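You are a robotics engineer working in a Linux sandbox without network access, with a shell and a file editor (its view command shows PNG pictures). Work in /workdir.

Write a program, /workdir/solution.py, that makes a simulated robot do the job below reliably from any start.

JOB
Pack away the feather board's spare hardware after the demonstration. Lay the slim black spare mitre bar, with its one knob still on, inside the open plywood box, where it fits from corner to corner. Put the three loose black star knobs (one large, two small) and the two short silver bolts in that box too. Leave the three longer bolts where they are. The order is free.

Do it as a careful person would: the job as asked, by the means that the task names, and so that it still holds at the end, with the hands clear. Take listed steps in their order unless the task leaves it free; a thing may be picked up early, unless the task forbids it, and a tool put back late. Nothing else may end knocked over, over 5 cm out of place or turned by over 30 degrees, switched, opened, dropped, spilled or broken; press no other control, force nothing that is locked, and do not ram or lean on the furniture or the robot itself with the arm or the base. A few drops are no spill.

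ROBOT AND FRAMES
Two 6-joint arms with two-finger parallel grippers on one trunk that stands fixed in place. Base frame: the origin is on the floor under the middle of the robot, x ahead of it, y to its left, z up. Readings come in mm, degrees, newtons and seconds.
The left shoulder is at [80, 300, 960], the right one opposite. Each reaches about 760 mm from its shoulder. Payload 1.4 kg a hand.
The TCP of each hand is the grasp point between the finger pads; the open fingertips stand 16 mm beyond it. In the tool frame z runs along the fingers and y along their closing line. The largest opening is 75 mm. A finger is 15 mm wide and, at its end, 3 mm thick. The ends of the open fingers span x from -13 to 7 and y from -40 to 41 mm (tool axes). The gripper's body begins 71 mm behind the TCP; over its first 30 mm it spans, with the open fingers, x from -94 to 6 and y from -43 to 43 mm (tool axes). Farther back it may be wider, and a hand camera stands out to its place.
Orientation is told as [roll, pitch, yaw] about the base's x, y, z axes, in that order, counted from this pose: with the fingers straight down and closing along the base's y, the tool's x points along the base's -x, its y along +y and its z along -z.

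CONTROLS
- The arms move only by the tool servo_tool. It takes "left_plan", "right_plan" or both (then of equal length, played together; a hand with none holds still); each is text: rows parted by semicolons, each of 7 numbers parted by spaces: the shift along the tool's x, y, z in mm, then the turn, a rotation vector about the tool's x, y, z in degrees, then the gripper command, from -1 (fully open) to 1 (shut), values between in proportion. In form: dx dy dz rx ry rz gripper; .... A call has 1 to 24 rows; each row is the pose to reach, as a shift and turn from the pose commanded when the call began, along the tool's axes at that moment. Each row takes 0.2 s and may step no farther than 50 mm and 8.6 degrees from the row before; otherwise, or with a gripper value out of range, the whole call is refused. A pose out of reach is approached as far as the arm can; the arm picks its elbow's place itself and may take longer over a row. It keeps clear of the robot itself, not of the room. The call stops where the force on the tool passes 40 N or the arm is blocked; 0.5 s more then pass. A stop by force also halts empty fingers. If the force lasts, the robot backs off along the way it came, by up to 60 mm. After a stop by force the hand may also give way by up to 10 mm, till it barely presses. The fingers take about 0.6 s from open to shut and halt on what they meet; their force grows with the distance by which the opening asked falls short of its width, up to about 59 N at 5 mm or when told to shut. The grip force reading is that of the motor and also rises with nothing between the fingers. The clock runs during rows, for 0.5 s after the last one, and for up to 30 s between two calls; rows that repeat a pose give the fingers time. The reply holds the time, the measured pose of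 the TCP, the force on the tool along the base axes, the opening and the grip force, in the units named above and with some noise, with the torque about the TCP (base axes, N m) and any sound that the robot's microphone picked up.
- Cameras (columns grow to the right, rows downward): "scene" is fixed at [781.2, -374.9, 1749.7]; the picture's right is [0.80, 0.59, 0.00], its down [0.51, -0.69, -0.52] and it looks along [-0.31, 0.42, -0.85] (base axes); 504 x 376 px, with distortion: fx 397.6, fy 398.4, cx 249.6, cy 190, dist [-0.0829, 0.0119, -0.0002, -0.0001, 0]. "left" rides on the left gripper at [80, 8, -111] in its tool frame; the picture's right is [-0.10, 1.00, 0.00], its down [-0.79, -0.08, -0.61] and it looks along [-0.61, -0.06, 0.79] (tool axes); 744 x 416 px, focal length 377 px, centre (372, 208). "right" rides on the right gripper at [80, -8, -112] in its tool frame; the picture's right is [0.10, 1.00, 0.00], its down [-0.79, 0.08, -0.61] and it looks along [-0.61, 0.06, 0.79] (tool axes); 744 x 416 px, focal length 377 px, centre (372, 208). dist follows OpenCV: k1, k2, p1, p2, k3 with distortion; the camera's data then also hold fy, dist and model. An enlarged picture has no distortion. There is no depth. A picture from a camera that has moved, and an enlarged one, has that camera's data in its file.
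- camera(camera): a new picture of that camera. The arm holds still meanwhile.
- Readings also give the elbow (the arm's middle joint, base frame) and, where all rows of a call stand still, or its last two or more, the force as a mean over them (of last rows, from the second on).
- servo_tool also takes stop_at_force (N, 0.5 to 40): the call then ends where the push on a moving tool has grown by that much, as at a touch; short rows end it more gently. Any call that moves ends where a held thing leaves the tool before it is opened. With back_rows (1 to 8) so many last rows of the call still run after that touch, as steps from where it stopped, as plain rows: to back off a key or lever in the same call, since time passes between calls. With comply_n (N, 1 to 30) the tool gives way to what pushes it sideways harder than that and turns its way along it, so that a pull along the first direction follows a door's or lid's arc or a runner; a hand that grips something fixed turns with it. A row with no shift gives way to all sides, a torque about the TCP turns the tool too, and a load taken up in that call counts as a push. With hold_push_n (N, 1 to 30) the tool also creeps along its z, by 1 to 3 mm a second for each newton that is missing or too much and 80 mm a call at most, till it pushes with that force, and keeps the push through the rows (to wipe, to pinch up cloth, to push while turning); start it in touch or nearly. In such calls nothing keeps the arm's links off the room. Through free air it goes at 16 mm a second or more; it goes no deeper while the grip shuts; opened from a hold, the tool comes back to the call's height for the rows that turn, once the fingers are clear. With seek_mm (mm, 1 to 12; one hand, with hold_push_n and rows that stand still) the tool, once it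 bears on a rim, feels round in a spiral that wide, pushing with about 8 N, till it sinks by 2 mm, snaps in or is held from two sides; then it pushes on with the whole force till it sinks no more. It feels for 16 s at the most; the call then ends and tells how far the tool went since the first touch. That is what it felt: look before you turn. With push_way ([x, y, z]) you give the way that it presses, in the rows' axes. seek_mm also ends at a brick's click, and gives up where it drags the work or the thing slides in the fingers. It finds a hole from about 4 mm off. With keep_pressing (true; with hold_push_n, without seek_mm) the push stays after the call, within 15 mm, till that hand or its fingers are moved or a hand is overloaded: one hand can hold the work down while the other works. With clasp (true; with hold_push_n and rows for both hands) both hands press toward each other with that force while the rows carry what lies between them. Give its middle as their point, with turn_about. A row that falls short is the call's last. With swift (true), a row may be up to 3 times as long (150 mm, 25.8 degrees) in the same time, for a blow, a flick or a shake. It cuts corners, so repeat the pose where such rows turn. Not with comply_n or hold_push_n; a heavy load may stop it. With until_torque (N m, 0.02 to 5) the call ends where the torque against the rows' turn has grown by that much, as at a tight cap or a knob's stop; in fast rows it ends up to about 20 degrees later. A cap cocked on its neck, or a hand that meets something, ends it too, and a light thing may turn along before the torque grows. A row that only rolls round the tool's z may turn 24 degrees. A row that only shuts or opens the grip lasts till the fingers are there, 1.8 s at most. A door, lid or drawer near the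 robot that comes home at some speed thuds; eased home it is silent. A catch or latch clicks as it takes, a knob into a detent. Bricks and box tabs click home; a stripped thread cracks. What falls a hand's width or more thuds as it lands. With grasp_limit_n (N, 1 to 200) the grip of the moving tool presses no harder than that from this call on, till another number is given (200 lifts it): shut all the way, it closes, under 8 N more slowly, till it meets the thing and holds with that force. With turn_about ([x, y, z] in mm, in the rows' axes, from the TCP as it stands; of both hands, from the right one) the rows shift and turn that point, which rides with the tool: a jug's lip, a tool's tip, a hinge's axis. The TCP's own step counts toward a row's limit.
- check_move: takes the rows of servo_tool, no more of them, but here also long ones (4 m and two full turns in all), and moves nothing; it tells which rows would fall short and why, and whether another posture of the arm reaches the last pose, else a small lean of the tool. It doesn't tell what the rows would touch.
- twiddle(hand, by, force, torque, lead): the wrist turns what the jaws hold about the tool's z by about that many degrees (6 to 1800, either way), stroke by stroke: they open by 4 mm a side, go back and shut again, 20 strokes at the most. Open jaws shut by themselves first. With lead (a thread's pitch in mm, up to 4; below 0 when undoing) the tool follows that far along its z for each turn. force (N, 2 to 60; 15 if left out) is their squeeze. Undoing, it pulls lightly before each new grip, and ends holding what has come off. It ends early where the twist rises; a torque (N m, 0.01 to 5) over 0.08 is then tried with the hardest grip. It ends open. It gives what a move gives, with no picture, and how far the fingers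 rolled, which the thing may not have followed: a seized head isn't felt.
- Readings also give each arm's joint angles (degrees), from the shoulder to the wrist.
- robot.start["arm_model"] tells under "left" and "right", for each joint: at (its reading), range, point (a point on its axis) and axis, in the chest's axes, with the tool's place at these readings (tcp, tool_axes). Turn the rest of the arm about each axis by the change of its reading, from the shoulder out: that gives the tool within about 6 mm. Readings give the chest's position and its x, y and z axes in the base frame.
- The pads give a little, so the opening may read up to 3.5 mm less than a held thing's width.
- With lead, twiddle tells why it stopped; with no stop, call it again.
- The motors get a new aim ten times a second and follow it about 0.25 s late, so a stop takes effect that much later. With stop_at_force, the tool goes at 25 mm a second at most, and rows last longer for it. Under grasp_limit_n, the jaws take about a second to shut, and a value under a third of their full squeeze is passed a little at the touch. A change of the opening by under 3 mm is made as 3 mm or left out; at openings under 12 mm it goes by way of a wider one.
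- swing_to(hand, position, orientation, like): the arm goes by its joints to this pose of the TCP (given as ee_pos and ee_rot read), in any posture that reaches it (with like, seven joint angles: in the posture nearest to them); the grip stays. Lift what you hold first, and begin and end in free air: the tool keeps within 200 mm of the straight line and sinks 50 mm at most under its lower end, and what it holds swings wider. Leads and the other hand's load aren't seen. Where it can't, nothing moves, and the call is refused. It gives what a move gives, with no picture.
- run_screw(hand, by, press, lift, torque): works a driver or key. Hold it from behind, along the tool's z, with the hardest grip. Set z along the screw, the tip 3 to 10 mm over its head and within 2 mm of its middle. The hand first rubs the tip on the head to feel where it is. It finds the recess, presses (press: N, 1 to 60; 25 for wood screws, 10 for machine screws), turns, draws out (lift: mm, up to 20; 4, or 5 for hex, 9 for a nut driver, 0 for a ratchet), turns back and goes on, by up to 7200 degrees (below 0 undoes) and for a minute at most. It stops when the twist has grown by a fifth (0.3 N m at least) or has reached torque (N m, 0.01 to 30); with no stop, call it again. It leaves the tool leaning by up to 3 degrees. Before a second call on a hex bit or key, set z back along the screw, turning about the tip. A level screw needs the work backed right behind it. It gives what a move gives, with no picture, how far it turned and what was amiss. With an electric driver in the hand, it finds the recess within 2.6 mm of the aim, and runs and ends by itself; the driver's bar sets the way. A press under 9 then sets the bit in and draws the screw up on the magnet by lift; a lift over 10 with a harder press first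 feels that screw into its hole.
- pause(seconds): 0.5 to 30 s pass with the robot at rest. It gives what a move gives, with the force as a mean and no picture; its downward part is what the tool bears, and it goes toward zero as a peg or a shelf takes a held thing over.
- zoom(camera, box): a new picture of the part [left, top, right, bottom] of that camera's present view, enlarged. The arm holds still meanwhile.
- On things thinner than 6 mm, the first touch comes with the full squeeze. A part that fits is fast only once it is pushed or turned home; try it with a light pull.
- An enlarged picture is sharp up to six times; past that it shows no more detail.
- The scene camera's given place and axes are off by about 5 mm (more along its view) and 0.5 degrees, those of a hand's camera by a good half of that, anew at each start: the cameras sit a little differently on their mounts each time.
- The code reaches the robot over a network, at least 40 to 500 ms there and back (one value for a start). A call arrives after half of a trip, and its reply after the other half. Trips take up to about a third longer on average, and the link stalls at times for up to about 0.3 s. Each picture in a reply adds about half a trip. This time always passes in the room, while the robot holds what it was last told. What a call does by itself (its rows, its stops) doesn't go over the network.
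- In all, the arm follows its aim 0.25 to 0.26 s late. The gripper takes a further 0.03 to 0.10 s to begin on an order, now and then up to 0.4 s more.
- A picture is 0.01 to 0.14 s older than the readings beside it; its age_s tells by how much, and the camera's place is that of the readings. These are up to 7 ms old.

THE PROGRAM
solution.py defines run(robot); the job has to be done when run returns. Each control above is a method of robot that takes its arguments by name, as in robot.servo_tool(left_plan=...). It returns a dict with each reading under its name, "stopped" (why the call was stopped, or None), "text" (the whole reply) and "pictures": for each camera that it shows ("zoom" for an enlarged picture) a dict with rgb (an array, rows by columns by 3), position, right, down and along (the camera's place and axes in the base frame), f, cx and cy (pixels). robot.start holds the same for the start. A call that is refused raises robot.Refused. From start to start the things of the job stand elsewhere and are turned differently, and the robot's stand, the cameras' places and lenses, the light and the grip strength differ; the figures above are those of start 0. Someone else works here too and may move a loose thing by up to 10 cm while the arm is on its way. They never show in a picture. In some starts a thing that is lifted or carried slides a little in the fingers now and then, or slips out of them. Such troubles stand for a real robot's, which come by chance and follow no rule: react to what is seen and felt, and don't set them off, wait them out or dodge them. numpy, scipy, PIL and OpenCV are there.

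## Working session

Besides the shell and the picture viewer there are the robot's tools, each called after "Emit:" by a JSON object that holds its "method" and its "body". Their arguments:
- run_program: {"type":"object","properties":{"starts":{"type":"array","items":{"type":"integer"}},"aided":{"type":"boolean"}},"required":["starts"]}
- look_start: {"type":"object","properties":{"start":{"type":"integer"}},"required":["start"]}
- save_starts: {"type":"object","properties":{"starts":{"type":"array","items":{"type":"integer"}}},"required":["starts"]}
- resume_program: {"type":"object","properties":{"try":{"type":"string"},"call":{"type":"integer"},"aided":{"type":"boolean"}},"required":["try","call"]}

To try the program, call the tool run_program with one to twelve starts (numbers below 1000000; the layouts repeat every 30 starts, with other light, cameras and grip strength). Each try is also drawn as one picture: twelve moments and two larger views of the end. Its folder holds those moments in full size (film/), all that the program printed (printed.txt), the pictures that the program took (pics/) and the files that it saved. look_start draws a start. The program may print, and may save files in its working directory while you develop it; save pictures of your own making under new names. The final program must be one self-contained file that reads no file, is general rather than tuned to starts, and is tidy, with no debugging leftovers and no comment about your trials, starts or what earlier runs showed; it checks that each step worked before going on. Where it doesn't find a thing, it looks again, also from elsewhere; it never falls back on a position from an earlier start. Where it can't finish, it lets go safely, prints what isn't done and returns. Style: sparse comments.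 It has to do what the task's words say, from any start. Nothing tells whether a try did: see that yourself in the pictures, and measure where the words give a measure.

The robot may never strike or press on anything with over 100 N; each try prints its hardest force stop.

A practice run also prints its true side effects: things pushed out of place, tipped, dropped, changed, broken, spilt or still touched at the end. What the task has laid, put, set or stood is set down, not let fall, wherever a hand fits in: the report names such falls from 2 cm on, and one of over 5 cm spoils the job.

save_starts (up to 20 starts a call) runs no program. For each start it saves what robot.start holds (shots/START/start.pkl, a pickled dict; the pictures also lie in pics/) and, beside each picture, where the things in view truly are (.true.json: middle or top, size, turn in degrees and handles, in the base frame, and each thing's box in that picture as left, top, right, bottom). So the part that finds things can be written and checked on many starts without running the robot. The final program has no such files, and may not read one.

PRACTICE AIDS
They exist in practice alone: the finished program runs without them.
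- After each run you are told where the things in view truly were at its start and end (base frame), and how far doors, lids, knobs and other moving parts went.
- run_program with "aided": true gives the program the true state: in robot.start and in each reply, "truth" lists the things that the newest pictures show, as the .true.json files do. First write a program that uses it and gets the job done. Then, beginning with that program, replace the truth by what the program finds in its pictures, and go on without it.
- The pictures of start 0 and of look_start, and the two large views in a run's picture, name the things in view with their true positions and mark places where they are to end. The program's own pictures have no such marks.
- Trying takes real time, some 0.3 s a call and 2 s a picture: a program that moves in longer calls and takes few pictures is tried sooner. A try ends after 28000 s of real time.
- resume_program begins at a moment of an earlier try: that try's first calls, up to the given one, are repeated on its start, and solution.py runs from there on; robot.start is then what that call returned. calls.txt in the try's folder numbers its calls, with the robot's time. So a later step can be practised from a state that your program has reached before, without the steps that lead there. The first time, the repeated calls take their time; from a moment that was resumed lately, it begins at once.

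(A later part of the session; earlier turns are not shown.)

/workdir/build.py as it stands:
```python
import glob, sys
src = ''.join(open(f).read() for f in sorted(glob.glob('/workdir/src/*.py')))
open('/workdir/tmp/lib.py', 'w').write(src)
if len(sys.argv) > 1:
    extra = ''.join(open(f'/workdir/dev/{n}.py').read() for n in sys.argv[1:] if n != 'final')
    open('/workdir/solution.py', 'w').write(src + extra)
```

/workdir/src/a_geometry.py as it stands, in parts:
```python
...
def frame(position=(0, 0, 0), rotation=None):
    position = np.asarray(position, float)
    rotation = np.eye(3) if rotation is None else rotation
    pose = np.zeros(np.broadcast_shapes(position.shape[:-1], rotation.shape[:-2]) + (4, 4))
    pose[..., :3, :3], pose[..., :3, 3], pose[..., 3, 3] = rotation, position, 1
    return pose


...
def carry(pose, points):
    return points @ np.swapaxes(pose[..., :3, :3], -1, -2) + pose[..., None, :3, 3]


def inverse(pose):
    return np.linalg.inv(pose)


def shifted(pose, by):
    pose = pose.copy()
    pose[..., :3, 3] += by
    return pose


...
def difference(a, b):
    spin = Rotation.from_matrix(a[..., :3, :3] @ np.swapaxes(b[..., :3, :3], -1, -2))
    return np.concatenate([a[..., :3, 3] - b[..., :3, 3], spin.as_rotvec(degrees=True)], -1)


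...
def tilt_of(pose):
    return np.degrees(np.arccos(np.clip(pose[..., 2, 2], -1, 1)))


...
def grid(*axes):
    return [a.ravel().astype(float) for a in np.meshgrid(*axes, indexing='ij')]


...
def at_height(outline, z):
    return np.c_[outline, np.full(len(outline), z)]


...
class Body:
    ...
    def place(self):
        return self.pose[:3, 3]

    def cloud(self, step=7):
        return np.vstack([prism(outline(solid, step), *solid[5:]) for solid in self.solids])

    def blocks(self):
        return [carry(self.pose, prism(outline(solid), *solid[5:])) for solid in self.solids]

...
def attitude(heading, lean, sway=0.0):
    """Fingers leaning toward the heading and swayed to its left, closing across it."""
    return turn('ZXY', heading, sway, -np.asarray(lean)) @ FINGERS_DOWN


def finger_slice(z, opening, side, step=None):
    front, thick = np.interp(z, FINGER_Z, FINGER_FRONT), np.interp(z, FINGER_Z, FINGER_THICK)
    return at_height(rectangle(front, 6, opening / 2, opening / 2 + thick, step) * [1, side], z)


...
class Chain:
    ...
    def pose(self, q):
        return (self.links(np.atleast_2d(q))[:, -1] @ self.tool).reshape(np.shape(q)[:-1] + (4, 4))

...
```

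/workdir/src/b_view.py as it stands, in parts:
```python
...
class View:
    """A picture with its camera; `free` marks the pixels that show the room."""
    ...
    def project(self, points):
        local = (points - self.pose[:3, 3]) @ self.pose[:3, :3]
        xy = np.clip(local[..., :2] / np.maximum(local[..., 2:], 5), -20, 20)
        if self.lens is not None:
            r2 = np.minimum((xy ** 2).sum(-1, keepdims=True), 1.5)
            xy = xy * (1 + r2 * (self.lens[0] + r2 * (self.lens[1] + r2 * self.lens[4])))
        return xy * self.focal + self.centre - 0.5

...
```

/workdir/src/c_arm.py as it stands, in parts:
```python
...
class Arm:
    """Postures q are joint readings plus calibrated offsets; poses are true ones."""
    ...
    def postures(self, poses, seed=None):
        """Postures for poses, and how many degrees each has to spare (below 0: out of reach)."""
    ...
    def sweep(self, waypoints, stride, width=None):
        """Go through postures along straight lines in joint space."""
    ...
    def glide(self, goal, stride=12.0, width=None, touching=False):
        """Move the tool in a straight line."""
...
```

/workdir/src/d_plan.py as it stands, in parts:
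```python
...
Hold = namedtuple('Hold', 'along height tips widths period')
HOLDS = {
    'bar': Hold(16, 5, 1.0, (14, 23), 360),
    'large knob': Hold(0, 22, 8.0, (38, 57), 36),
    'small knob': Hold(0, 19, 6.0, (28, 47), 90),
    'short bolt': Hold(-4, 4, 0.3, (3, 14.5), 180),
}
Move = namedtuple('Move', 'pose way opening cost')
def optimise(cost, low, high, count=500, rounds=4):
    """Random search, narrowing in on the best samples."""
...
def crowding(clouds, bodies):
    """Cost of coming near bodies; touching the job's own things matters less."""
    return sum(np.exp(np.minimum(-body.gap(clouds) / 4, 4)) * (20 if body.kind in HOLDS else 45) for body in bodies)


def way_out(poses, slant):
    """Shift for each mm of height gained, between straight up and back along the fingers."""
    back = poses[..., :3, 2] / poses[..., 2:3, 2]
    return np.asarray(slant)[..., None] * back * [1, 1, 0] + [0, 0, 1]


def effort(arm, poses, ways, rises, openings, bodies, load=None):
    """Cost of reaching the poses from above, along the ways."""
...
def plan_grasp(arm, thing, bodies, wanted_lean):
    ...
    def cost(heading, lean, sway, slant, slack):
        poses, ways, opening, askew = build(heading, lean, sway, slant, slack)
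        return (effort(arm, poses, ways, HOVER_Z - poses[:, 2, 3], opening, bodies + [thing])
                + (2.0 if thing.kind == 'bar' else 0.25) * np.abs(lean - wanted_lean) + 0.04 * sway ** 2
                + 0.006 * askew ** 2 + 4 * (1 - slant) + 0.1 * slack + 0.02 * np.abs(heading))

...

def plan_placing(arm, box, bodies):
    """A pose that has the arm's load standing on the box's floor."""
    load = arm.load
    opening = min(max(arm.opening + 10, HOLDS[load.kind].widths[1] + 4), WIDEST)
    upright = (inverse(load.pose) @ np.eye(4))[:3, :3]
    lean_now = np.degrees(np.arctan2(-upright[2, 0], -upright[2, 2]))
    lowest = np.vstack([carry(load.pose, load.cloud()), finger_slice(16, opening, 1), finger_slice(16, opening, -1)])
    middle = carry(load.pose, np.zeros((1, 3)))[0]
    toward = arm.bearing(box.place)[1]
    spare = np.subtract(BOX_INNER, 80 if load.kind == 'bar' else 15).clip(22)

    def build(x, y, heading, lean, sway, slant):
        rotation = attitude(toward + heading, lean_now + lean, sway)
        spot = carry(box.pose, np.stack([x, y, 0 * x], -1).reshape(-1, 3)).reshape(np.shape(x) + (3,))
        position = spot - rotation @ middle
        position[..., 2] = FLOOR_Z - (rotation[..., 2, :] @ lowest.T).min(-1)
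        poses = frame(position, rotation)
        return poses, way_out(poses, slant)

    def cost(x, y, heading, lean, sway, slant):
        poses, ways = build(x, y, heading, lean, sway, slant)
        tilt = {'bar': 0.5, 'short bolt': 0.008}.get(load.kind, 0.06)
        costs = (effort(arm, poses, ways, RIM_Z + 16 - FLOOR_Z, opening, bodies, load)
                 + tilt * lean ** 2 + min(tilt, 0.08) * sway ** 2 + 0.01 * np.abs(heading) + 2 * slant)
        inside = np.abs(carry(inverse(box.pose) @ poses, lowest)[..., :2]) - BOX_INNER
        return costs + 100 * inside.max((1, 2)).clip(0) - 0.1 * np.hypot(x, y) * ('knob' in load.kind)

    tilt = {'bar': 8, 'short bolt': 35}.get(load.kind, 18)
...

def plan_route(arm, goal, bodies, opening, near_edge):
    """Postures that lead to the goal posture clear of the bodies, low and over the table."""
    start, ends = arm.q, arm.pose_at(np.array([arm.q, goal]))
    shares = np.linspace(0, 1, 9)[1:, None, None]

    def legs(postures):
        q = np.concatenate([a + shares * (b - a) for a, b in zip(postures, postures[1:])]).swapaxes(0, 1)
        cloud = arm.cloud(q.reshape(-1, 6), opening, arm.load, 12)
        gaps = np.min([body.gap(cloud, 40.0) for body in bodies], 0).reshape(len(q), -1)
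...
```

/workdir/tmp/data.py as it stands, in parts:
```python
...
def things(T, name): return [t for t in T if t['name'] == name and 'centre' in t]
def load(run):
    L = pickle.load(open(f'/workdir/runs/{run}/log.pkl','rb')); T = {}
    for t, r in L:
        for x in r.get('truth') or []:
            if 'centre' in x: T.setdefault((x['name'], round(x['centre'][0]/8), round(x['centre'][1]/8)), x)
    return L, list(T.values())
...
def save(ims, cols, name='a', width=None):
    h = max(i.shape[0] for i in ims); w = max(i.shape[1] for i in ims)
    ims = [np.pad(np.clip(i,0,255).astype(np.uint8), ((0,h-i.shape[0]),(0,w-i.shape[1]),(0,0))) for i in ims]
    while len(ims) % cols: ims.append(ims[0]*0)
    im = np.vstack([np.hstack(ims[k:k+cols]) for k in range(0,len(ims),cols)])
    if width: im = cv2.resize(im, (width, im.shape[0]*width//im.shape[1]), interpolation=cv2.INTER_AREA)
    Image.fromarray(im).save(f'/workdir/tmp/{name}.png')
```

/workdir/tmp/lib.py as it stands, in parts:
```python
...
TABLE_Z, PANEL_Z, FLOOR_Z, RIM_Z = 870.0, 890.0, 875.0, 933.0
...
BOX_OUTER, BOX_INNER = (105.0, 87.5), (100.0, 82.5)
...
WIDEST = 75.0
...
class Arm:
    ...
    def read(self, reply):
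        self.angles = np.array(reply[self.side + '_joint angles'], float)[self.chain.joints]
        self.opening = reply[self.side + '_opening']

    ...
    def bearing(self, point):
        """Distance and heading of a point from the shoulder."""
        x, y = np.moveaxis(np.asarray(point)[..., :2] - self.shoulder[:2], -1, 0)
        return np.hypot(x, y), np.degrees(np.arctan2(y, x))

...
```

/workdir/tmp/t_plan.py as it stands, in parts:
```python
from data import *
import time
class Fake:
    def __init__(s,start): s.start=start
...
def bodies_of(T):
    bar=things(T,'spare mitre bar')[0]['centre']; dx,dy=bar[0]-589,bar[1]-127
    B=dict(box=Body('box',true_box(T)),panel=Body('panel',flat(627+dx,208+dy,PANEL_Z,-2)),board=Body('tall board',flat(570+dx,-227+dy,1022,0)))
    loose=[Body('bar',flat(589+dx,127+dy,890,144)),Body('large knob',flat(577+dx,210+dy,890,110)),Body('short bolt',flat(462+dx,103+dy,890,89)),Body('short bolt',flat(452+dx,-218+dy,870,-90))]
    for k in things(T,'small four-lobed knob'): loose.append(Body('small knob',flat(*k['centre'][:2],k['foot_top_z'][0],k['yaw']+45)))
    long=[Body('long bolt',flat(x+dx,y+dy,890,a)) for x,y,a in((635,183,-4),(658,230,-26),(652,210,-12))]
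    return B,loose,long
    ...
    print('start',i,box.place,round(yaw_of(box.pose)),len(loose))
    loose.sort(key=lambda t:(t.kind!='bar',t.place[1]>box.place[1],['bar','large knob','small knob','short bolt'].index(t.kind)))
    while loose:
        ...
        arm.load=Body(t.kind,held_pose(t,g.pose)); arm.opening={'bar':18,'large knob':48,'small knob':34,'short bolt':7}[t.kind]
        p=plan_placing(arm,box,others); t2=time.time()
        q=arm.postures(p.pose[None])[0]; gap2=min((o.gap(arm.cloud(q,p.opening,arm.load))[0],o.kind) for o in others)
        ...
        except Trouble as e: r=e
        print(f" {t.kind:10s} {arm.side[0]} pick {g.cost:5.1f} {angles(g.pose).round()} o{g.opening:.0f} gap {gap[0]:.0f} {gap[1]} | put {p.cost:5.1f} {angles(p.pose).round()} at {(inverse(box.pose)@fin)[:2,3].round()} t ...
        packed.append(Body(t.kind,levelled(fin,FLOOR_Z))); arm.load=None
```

```bash
cd /workdir; python3 - <<'E'
p='/workdir/src/d_plan.py'; s=open(p).read()
s=s.replace("'large knob': Hold(0, 22, 8.0,","'large knob': Hold(0, 23, 12.0,").replace("'small knob': Hold(0, 19, 6.0,","'small knob': Hold(0, 21, 11.0,")
s=s.replace('''    return sum(np.exp(np.minimum(-body.gap(clouds) / 4, 4)) * (20 if body.kind in HOLDS else 45) for body in bodies)
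''','''    costs = 0
    for body in bodies:
        gap = body.gap(clouds)
        weight, scale = (14, 2.5) if body.kind in HOLDS else (45, 3.5)
        costs = costs + weight * np.exp(-gap.clip(0) / scale) - 25 * gap.clip(None, 0)
    return costs
''')
s=s.replace("opening = min(max(arm.opening + 10, HOLDS[load.kind].widths[1] + 4), WIDEST)","opening = min(arm.opening + 10, WIDEST)")
s=s.replace("upright = (inverse(load.pose) @ np.eye(4))[:3, :3]","upright = load.pose[:3, :3].T")
s=s.replace('''    def build(x, y, heading, lean, sway, slant):
        rotation = attitude(toward''','''    room = np.c_[tuple(grid(np.arange(-60, 61, 5), np.arange(-45, 46, 5)))]
    spots = carry(box.pose, at_height(room, FLOOR_Z + 10 - RIM_Z))[:, None]
    room = room[np.min([body.gap(spots) for body in bodies], 0) > 13]

    def build(x, y, heading, lean, sway, slant):
        rotation = attitude(toward''')
s=s.replace('''        return costs + 100 * inside.max((1, 2)).clip(0) - 0.1 * np.hypot(x, y) * ('knob' in load.kind)
''','''        taken = ((60 - np.hypot(x[:, None] - room[:, 0], y[:, None] - room[:, 1])) / 20).clip(0, 1).sum(1)
        return costs + 100 * inside.max((1, 2)).clip(0) + 0.3 * taken * (more and load.kind != 'bar')
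''')
s=s.replace("def plan_placing(arm, box, bodies):\n    \"\"\"A pose that has the arm's load standing on the box's floor.\"\"\"","def plan_placing(arm, box, bodies, more):\n    \"\"\"A pose that has the arm's load standing on the box's floor, sparing room if there is more to come.\"\"\"")
open(p,'w').write(s)
p='/workdir/tmp/t_plan.py'; s=open(p).read()
s=s.replace("plan_placing(arm,box,others)","plan_placing(arm,box,others,bool(loose))")
s=s.replace("    for k in things(T,'small four-lobed knob'): loose","    for k in {k['centre'][1]>bar[1]:k for k in things(T,'small four-lobed knob')}.values(): loose")
s=s.replace("loose.sort(key=lambda t:(t.kind!='bar',t.place[1]>box.place[1],['bar','large knob','small knob','short bolt'].index(t.kind)))","loose.sort(key=lambda t:(['bar','large knob','small knob','short bolt'].index(t.kind),t.place[1]))")
s=s.replace("| {r} {t1-t0:.0f} {t2-t1:.0f} {time.time()-t2:.0f}s","{r if isinstance(r,Exception) else ''}")
s+='''    im=np.zeros((200,230,3),np.uint8)
    for k,b in enumerate([box]+packed):
        for bl in b.blocks(): cv2.polylines(im,[np.rint(carry(inverse(box.pose),bl)[:len(bl)//2,:2]+[115,100]).astype(np.int32)],True,(255,255,255))
        cv2.putText(im,str(k or i),tuple(np.rint(carry(inverse(box.pose),b.place[None])[0,:2]+[115,100]).astype(int)),0,.4,(255,255,0))
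    Image.fromarray(im).save(f'/workdir/tmp/pack_{i:02d}.png')
'''
open(p,'w').write(s)
E
python3 build.py; export OMP_NUM_THREADS=1 OPENBLAS_NUM_THREADS=1; python3 tmp/t_plan.py 0 29 8 > tmp/o1.txt & python3 tmp/t_plan.py 10 15 22 > tmp/o2.txt; wait; cat tmp/o1.txt tmp/o2.txt
```

```text
start 0 [510. -70. 933.] 90 6
 bar        l pick   3.9 [-36.  34.   3.] o35 gap 7 large knob | put   9.6 [-53.  34.   2.] at [-2. -4.] tilt 2 gap 6 box 
 large knob l pick   2.2 [-13.  35.   2.] o70 gap 23 small knob | put  34.0 [-7. 37.  2.] at [ 27. -41.] tilt 3 gap 11 bar 
 small knob r pick   1.8 [ 8. 23.  2.] o56 gap 30 bar | put  25.6 [ 1. 19.  4.] at [ 4. 49.] tilt 6 gap 6 bar 
 small knob l pick   2.3 [28. 35.  0.] o50 gap 30 bar | put  28.9 [-20.  37.  -2.] at [-49.  12.] tilt 3 gap 10 bar 
 short bolt r pick   7.4 [75. 31.  1.] o36 gap 13 box | put  10.2 [ 0. 14. -3.] at [-56.  56.] tilt 17 gap 4 small knob 
 short bolt l pick   4.1 [-83.  35.   0.] o36 gap 30 bar | put  14.4 [14. 42.  7.] at [ 75. -18.] tilt 10 gap 5 bar 
start 29 [635.  35. 933.] -91 6
 bar        l pick   5.8 [-36.  44.   5.] o34 gap 6 large knob | put  20.9 [-56.  45.   7.] at [2. 9.] tilt 7 gap 4 box 
 large knob l pick   2.4 [-13.  43.   1.] o68 gap 26 small knob | put  31.6 [-8. 45. -3.] at [-12.  29.] tilt 4 gap 4 bar 
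 small knob r pick   4.8 [49. 47.  3.] o51 gap 14 tall board | put  34.2 [-16.  56.   0.] at [54. 18.] tilt 8 gap 3 bar 
 small knob l pick   2.4 [35. 44. -2.] o56 gap 30 bar | put  33.5 [-8. 41. -5.] at [ 51. -26.] tilt 6 gap 6 small knob 
 short bolt r pick   4.7 [75. 45. -0.] o36 gap 30 bar | put  45.0 [19. 40. 22.] at [ -6. -38.] tilt 22 gap 2 small knob 
 short bolt l pick   5.3 [-76.  43.  -0.] o34 gap 30 bar | put  12.3 [-13.  40. -11.] at [ 17. -18.] tilt 12 gap 4 short bolt 
start 8 [608. -63. 933.] -88 6
 bar        l pick   7.0 [-36.  45.   7.] o36 gap 6 large knob | put  28.2 [-51.  49.   0.] at [3. 7.] tilt 4 gap 4 box 
 large knob l pick   2.5 [-20.  45.  -1.] o75 gap 30 bar | put  41.3 [-21.  54.  -5.] at [54. 13.] tilt 10 gap 1 bar 
 small knob r pick   4.8 [25. 38.  4.] o58 gap 14 tall board | put  28.4 [ 3. 35.  1.] at [ 11. -35.] tilt 4 gap 7 bar 
 small knob l pick   2.1 [-15.  43.  -1.] o53 gap 30 bar | put  36.7 [-4. 50.  1.] at [-32.  28.] tilt 7 gap 6 bar 
 short bolt r pick   5.6 [75. 37.  0.] o34 gap 30 bar | put  11.9 [ 2. 30. -2.] at [ 57. -39.] tilt 7 gap 7 small knob 
 short bolt l pick   4.6 [-84.  44.   3.] o35 gap 30 bar | put  98.9 [-6. 52. -4.] at [-81.  58.] tilt 8 gap -2 box 
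start 10 [597. -60. 933.] 172 6
 bar        l pick   7.0 [-36.  45.   7.] o36 gap 6 large knob | put  12.1 [-45.  46.   2.] at [-3.  5.] tilt 2 gap 5 box 
 large knob l pick   2.5 [-20.  45.  -1.] o75 gap 18 small knob | put  31.7 [-33.  50.   1.] at [ 1. 34.] tilt 5 gap 4 bar 
 small knob r pick   2.5 [13. 34. -0.] o58 gap 30 bar | put  24.8 [-4. 30. -1.] at [53. 23.] tilt 5 gap 5 large knob 
 small knob l pick   1.7 [ 6. 44. -2.] o55 gap 30 bar | put  38.3 [ 7. 48.  1.] at [ -3. -40.] tilt 4 gap 3 bar 
 short bolt r pick   5.3 [75. 35. -0.] o35 gap 30 bar | put  20.8 [ 38.  42. -11.] at [-76.  21.] tilt 12 gap 4 bar 
 short bolt l pick   4.6 [-84.  44.   3.] o35 gap 30 bar | put  93.5 [-36.  55. -15.] at [-68. -33.] tilt 18 gap -2 box 
start 15 [469.  37. 933.] 167 6
 bar        l pick   2.8 [-36.  20.   2.] o32 gap 13 large knob | put  11.0 [-50.  18.   3.] at [-3.  3.] tilt 3 gap 6 box 
 large knob l pick   2.3 [-18.  20.  -0.] o70 gap 27 small knob | put  25.1 [-99.  22.   7.] at [-16.  45.] tilt 8 gap 5 bar 
 small knob r pick   2.2 [39. 27. -0.] o60 gap 15 short bolt | put  25.9 [73. 32.  3.] at [  2. -51.] tilt 6 gap 5 bar 
 small knob l pick   2.0 [-16.  20.   1.] o54 gap 30 bar | put  21.0 [-11.  26.  -4.] at [-71.  29.] tilt 7 gap 3 bar 
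 short bolt r pick   3.5 [89. 26. -0.] o21 gap 26 tall board | put  22.0 [-22.  29.  28.] at [-70. -61.] tilt 28 gap 8 bar 
 short bolt l pick   4.2 [-87.  18.   0.] o27 gap 26 box | put   0.5 [-17.  18.  -4.] at [54. 33.] tilt 4 gap 21 bar 
start 22 [577. -31. 933.] -11 6
 bar        l pick   5.4 [-36.  40.   3.] o34 gap 6 large knob | put   9.5 [-48.  40.  -0.] at [ 2. -4.] tilt 0 gap 6 box 
 large knob l pick   2.5 [-10.  39.   0.] o69 gap 22 small knob | put  32.9 [-36.  44.   1.] at [  1. -32.] tilt 5 gap 4 bar 
 small knob r pick   6.7 [-6. 41.  7.] o49 gap 14 tall board | put  24.0 [-10.  36.   2.] at [-52. -21.] tilt 6 gap 6 large knob 
 small knob l pick   2.8 [33. 39.  0.] o59 gap 30 bar | put  32.9 [ 5. 42.  3.] at [-7. 40.] tilt 4 gap 2 bar 
 short bolt r pick   4.4 [75. 34. -1.] o36 gap 30 bar | put  22.7 [ 45.  36. -18.] at [ 79. -16.] tilt 18 gap 5 large knob 
 short bolt l pick   4.7 [-76.  41.   2.] o35 gap 30 bar | put   7.3 [-62.  42.  11.] at [48. 13.] tilt 11 gap 7 small knob 
```

```bash
cd /workdir; python3 - <<'E'
p='/workdir/src/d_plan.py'; s=open(p).read()
a=s.index("def plan_placing"); b=s.index("def plan_route")
s=s[:a]+'''def plan_placing(arm, box, bodies, more):
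    """A pose that sets the arm's load down in the box, sparing room if more knobs are to come."""
    load = arm.load
    opening = min(arm.opening + 10, WIDEST)
    lean_now = np.degrees(np.arctan2(-load.pose[0, 2], -load.pose[2, 2]))
    lowest = np.vstack([carry(load.pose, load.cloud()), finger_slice(16, opening, 1), finger_slice(16, opening, -1)])
    toward = arm.bearing(box.place)[1]
    room = np.c_[tuple(grid(np.arange(-60, 61, 5), np.arange(-45, 46, 5)))]
    spots = carry(box.pose, at_height(room, FLOOR_Z + 10 - RIM_Z))[:, None]
    room = room[np.min([body.gap(spots) for body in bodies], 0) > 13]
    # Limits of x, y, heading, tilt, slant and height, and what tilt costs.
    reach, tilt, slant, above, level = {'bar': ((15, 15), 8, 0, 0, 0.5),
                                        'short bolt': ((85, 68), 35, 1, 12, 0.008)}.get(load.kind, ((78, 60), 18, 1, 0, 0.06))

    def build(x, y, heading, lean, sway, slant, above):
        rotation = attitude(toward + heading, lean_now + lean, sway)
        position = np.stack([x, y, 0 * x], -1) @ box.pose[:3, :3].T + box.place - rotation @ load.place
        position[..., 2] = FLOOR_Z + above - (rotation[..., 2, :] @ lowest.T).min(-1)
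        poses = frame(position, rotation)
        return poses, way_out(poses, slant)

    def cost(x, y, heading, lean, sway, slant, above):
        poses, ways = build(x, y, heading, lean, sway, slant, above)
        outside = (np.abs(carry(inverse(box.pose) @ poses, lowest)[..., :2]) - BOX_INNER).max((1, 2)).clip(0)
        taken = ((60 - np.hypot(x[:, None] - room[:, 0], y[:, None] - room[:, 1])) / 20).clip(0, 1).sum(1)
        return (effort(arm, poses, ways, RIM_Z + 14 - FLOOR_Z - above, opening, bodies, load) + 100 * outside
                + level * lean ** 2 + min(level, 0.08) * sway ** 2 + 0.01 * np.abs(heading) + 2 * slant
                + 1.2 * above + SPARE * taken * more)

    high = np.array([*reach, 75, tilt, tilt, slant, above])
    best, least = optimise(cost, high * [-1, -1, -1, -1, -1, 0, 0], high, 400, 6)
    return Move(*build(*best), opening, least)


SPARE = 0.1
'''+s[b:]
s=s.replace("+ 0.1 * slack +","+ 6 * np.exp(-slack / 7) +")
open(p,'w').write(s)
p='/workdir/tmp/t_plan.py'; s=open(p).read()
s=s.replace("plan_placing(arm,box,others,bool(loose))","plan_placing(arm,box,others,t.kind!='bar' and any('knob' in x.kind for x in loose))")
s=s.replace("import time\n","import time, os, lib\nlib.SPARE=float(os.environ.get('SP',0.1))\n")
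s=s.replace("tilt {tilt_of(fin):.0f}","z{fin[2,3]-875:.0f} tilt {tilt_of(fin):.0f}")
open(p,'w').write(s)
E
python3 build.py; export OMP_NUM_THREADS=1 OPENBLAS_NUM_THREADS=1; SP=0.1 python3 tmp/t_plan.py 29 8 10 9 > tmp/o1.txt & SP=0.0 python3 tmp/t_plan.py 29 8 10 9 > tmp/o2.txt; wait; cut -d'|' -f2 tmp/o1.txt > tmp/o3.txt; cut -d'|' -f2 tmp/o2.txt | paste tmp/o3.txt -
```

```text
start 29 [635.  35. 933.] -91 6	start 29 [635.  35. 933.] -91 6
 put  21.8 [-55.  47.   4.] at [3. 8.] z7 tilt 5 gap 4 box 	 put  21.8 [-55.  47.   4.] at [3. 8.] z7 tilt 5 gap 4 box 
 put  14.3 [-8. 44. -3.] at [-17.  25.] z1 tilt 3 gap 4 bar 	 put   3.9 [-9. 43. -4.] at [ 41. -19.] z1 tilt 4 gap 8 bar 
 put  16.0 [-6. 47. -1.] at [46. -9.] z0 tilt 1 gap 8 bar 	 put  17.7 [19. 53.  0.] at [-15.  21.] z1 tilt 6 gap 2 bar 
 put  13.7 [-3. 38. -3.] at [  2. -38.] z1 tilt 7 gap 5 bar 	 put  51.2 [-7. 35. -9.] at [  1. -49.] z2 tilt 12 gap 1 bar 
 put  38.4 [ 8. 33. 12.] at [ 40. -47.] z7 tilt 17 gap 1 small knob 	 put  35.5 [-3. 47. 21.] at [21. 37.] z16 tilt 21 gap 2 bar 
 put  22.0 [ 8. 48. 12.] at [-75.  26.] z11 tilt 13 gap 5 large knob 	 put  16.5 [-3. 51. 12.] at [-61.  29.] z12 tilt 15 gap 6 small knob 
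start 8 [608. -63. 933.] -88 6	start 8 [608. -63. 933.] -88 6
 put  26.5 [-53.  48.   6.] at [2. 9.] z7 tilt 7 gap 4 box 	 put  26.5 [-53.  48.   6.] at [2. 9.] z7 tilt 7 gap 4 box 
 put  19.2 [-19.  48.   1.] at [-16.  24.] z1 tilt 6 gap 3 bar 	 put  10.3 [-14.  49.   1.] at [-18.  22.] z1 tilt 7 gap 2 bar 
 put  13.0 [-21.  44.  -2.] at [53. -2.] z0 tilt 2 gap 7 bar 	 put   1.7 [-2. 42. -2.] at [ 40. -14.] z0 tilt 3 gap 9 bar 
 put  16.7 [ -6.  40. -10.] at [ 14. -32.] z2 tilt 11 gap 5 bar 	 put  30.9 [-5. 38. -8.] at [  4. -39.] z2 tilt 10 gap 2 small knob 
 put  16.1 [ 5. 26.  4.] at [ 51. -48.] z12 tilt 12 gap 6 small knob 	 put  17.4 [ 3. 25. -3.] at [ 64. -51.] z10 tilt 13 gap 5 small knob 
 put  36.0 [-70.  33.  30.] at [-68.  54.] z11 tilt 32 gap 3 bar 	 put  38.7 [-71.  31.  31.] at [-69.  53.] z10 tilt 33 gap 3 large knob 
start 10 [597. -60. 933.] 172 6	start 10 [597. -60. 933.] 172 6
 put  12.0 [-46.  45.   3.] at [-4.  4.] z1 tilt 3 gap 5 box 	 put  12.0 [-46.  45.   3.] at [-4.  4.] z1 tilt 3 gap 5 box 
 put  17.2 [-31.  49.   0.] at [ 1. 32.] z1 tilt 6 gap 3 bar 	 put   6.3 [-19.  43.   4.] at [24. 17.] z1 tilt 4 gap 4 bar 
 put  10.2 [-9. 31. -2.] at [55. 26.] z1 tilt 5 gap 8 large knob 	 put   9.9 [43. 40. -7.] at [-65.   9.] z1 tilt 9 gap 5 bar 
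 put  12.3 [ 7. 47. -0.] at [ -8. -38.] z0 tilt 2 gap 4 large knob 	 put  11.2 [ 3. 48. -4.] at [-18. -30.] z1 tilt 4 gap 4 large knob 
 put  13.0 [ 51.  47. -14.] at [-73.   4.] z10 tilt 20 gap 6 large knob 	 put  11.4 [-6. 20.  5.] at [71. 32.] z6 tilt 13 gap 4 large knob 
 put  40.2 [-43.  51.  -7.] at [30. 64.] z13 tilt 9 gap 0 large knob 	 put  21.9 [-23.  40. -14.] at [52. 61.] z14 tilt 15 gap 4 large knob 
start 9 [623. -21. 933.] -176 6	start 9 [623. -21. 933.] -176 6
 put  11.4 [-33.  45.   1.] at [-3.  5.] z1 tilt 1 gap 5 box 	 put  11.4 [-33.  45.   1.] at [-3.  5.] z1 tilt 1 gap 5 box 
 put  16.1 [-23.  49.   1.] at [ 7. 30.] z1 tilt 4 gap 3 bar 	 put   6.3 [-14.  43.   2.] at [22. 16.] z0 tilt 2 gap 4 bar 
 put  15.4 [ 3. 35. -1.] at [58. 30.] z1 tilt 7 gap 5 large knob 	 put  13.8 [20. 48. -1.] at [-14. -39.] z1 tilt 6 gap 2 large knob 
 put  15.2 [16. 50. -6.] at [-21. -31.] z1 tilt 7 gap 4 large knob 	 put  78.8 [-26.  44.   1.] at [78. 42.] z0 tilt 2 gap -1 box 
 put  23.6 [10. 35. 14.] at [ 22. -24.] z15 tilt 16 gap 3 bar 	 put  33.6 [ 54.  36. -35.] at [-45.  52.] z16 tilt 36 gap 2 bar 
 put  31.3 [-67.  66.  13.] at [-70.  15.] z19 tilt 25 gap 4 small knob 	 put  16.3 [-55.  51.  15.] at [-51.  -1.] z8 tilt 17 gap 4 small knob 
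```

```bash
cd /workdir; python3 - <<'E'
p='/workdir/src/d_plan.py'; s=open(p).read()
s=s.replace("taken = ((60 - np.hypot(","taken = ((hog - np.hypot(")
s=s.replace("    # Limits of x, y,","    hog = {'bar': 0, 'short bolt': 38}.get(load.kind, 60)\n    # Limits of x, y,")
open(p,'w').write(s)
p='/workdir/tmp/t_plan.py'; s=open(p).read()
s=s.replace("['bar','large knob','small knob','short bolt'].index(t.kind)","['bar','short bolt','large knob','small knob'].index(t.kind)")
open(p,'w').write(s)
E
python3 build.py; export OMP_NUM_THREADS=1 OPENBLAS_NUM_THREADS=1; SP=0.1 python3 tmp/t_plan.py 29 8 10 9 > tmp/o1.txt & SP=0.25 python3 tmp/t_plan.py 29 8 10 9 > tmp/o2.txt; wait; cut -d'|' -f2 tmp/o1.txt > tmp/o3.txt; cut -d'|' -f2 tmp/o2.txt | paste tmp/o3.txt -
```

```text
start 29 [635.  35. 933.] -91 6	start 29 [635.  35. 933.] -91 6
 put  21.8 [-55.  47.   4.] at [3. 8.] z7 tilt 5 gap 4 box 	 put  21.8 [-55.  47.   4.] at [3. 8.] z7 tilt 5 gap 4 box 
 put  19.1 [-14.  56.  -2.] at [56. 16.] z13 tilt 11 gap 7 bar 	 put  19.8 [-17.  58.  -5.] at [67. 15.] z12 tilt 14 gap 10 bar 
 put  10.3 [-27.  43. -16.] at [ 74. -18.] z6 tilt 16 gap 7 short bolt 	 put  12.8 [-26.  40. -22.] at [ 74. -27.] z4 tilt 23 gap 8 short bolt 
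 put  15.2 [-4. 46. -3.] at [-22.  30.] z1 tilt 5 gap 4 bar 	 put  27.8 [-16.  44.  -8.] at [ 55. -17.] z1 tilt 8 gap 6 short bolt 
 put  16.4 [ 3. 43.  2.] at [ 24. -24.] z1 tilt 4 gap 7 bar 	 put  32.8 [ 6. 43.  7.] at [ -7. -29.] z1 tilt 8 gap 3 bar 
 put  45.8 [-31.  55.  -7.] at [69.  8.] z2 tilt 13 gap 0 short bolt 	 put   2.6 [-1. 46. -0.] at [-36.  32.] z0 tilt 2 gap 10 bar 
start 8 [608. -63. 933.] -88 6	start 8 [608. -63. 933.] -88 6
 put  26.5 [-53.  48.   6.] at [2. 9.] z7 tilt 7 gap 4 box 	 put  26.5 [-53.  48.   6.] at [2. 9.] z7 tilt 7 gap 4 box 
 put   6.3 [-12.  38.  -9.] at [69.  7.] z2 tilt 9 gap 14 bar 	 put   8.6 [-10.  42. -13.] at [74. 15.] z3 tilt 13 gap 11 bar 
 put  14.8 [-17.  46. -14.] at [ 27. -10.] z5 tilt 14 gap 5 bar 	 put  20.1 [-33.  48. -30.] at [ 78. -30.] z10 tilt 30 gap 10 box 
 put  18.6 [-14.  48.  -1.] at [-17.  25.] z1 tilt 6 gap 3 bar 	 put  34.6 [-6. 50. -3.] at [-19.  27.] z1 tilt 8 gap 2 bar 
 put  15.9 [-15.  44.  -4.] at [45. -6.] z1 tilt 4 gap 2 short bolt 	 put  28.6 [-15.  47.  -2.] at [51.  2.] z1 tilt 4 gap 4 bar 
 put  33.5 [ -6.  39. -10.] at [ 12. -39.] z2 tilt 12 gap 1 short bolt 	 put  18.9 [ -5.  42. -10.] at [ 13. -27.] z2 tilt 11 gap 3 bar 
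start 10 [597. -60. 933.] 172 6	start 10 [597. -60. 933.] 172 6
 put  12.0 [-46.  45.   3.] at [-4.  4.] z1 tilt 3 gap 5 box 	 put  12.0 [-46.  45.   3.] at [-4.  4.] z1 tilt 3 gap 5 box 
 put   7.0 [-1. 26.  8.] at [56.  9.] z2 tilt 10 gap 13 bar 	 put  12.5 [ 3. 26. 15.] at [59. -3.] z3 tilt 16 gap 7 bar 
 put   7.7 [-24.  48.  -2.] at [ 7. 41.] z2 tilt 3 gap 12 bar 	 put  14.8 [-23.  43. -20.] at [32. 60.] z5 tilt 20 gap 8 bar 
 put  15.9 [-29.  40.  -5.] at [37. 33.] z1 tilt 5 gap 4 short bolt 	 put  26.5 [-34.  45.   1.] at [ 7. 25.] z0 tilt 2 gap 3 bar 
 put  16.5 [ 7. 39.  7.] at [ -8. -43.] z1 tilt 8 gap 8 bar 	 put  16.8 [-6. 29.  4.] at [60. 16.] z1 tilt 7 gap 3 short bolt 
 put  32.6 [-22.  51.  -2.] at [-22.  45.] z1 tilt 6 gap 1 bar 	 put  17.4 [ 8. 50. -1.] at [-13. -39.] z1 tilt 4 gap 1 large knob 
start 9 [623. -21. 933.] -176 6	start 9 [623. -21. 933.] -176 6
 put  11.4 [-33.  45.   1.] at [-3.  5.] z1 tilt 1 gap 5 box 	 put  11.4 [-33.  45.   1.] at [-3.  5.] z1 tilt 1 gap 5 box 
 put   8.1 [ -9.  44. -14.] at [22. 56.] z3 tilt 14 gap 9 bar 	 put  12.0 [ -8.  43. -17.] at [26. 59.] z3 tilt 17 gap 10 bar 
 put  17.1 [-10.  48. -10.] at [10. 35.] z12 tilt 11 gap 9 short bolt 	 put  17.9 [ -5.  49. -10.] at [ 5. 37.] z7 tilt 11 gap 7 bar 
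 put  21.9 [13. 48. -4.] at [ -8. -20.] z1 tilt 5 gap 3 bar 	 put  29.8 [-13.  42.  -3.] at [26. 13.] z1 tilt 4 gap 2 bar 
 put  12.9 [ 6. 36.  2.] at [51. 20.] z1 tilt 6 gap 6 short bolt 	 put  71.0 [ 4. 38.  1.] at [76. 38.] z1 tilt 4 gap -1 box 
 put  41.7 [-14.  52.  -8.] at [-7. 53.] z2 tilt 10 gap 1 short bolt 	 put  14.3 [18. 49. -8.] at [-18. -30.] z1 tilt 8 gap 6 large knob 
```

```bash
cd /workdir
sed -i "s/\['bar','short bolt','large knob','small knob'\]/['bar','large knob','small knob','short bolt']/" tmp/t_plan.py
cat > dev/rec.py <<'E'


import pickle, time, traceback
class Rec:
    def __init__(s, robot):
        s._r = robot; s.start = robot.start; s.Refused = robot.Refused; s.log = [('start', {}, robot.start)]; s.truth = robot.start.get('truth')
    def __getattr__(s, name):
        def call(**kw):
            r = getattr(s._r, name)(**kw); s.log.append((name, kw, r))
            if r.get('truth'): s.truth = r['truth']
            return r
        return call
    def save(s): pickle.dump(s.log, open('log.pkl', 'wb'))
def note(*a):
    with open('notes.txt', 'a') as f, np.printoptions(precision=1, suppress=True, linewidth=200): print(*a, file=f)
E
cat > dev/tiles.py <<'E'
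def run(robot):
    robot = Rec(robot)
    for side, s in (('left', 1), ('right', -1)):
        arm = Arm(robot, side)
        goal = shifted(arm.pose, [0, 0, 95]); arm.glide(goal, 25); note('up', difference(arm.pose, goal))
        goal = frame((250, s * 430, 1030), attitude(s * 30, 10))
        arm.sweep(arm.postures(goal[None])[0], 32); note('park', difference(arm.pose, goal))
        arm.glide(goal); note('again', difference(arm.pose, goal), arm.sag)
    wide = View(robot.camera(camera='scene')['pictures']['scene'])
    px = wide.project(at_height(np.c_[tuple(grid(np.arange(370, 741, 15), np.arange(-440, 481, 15)))], 900.))
    px = px[((px >= 0) & (px < wide.size)).all(1)]
    size = wide.size // 3
    lo, hi = px.min(0), px.max(0)
    n = np.ceil((hi - lo - 24) / (size - 24)).astype(int)
    for x in np.linspace(lo[0], hi[0] - size[0], n[0]):
        for y in np.linspace(lo[1], hi[1] - size[1], n[1]):
            c = np.clip([x, y], 0, wide.size - size).astype(int)
            if ((px > c + 12) & (px < c + size - 12)).all(1).sum() > 10:
                robot.zoom(camera='scene', box=[int(v) for v in (*c, *(c + size))])
    robot.save()
E
python3 build.py rec tiles
```

```text
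(no output)
```

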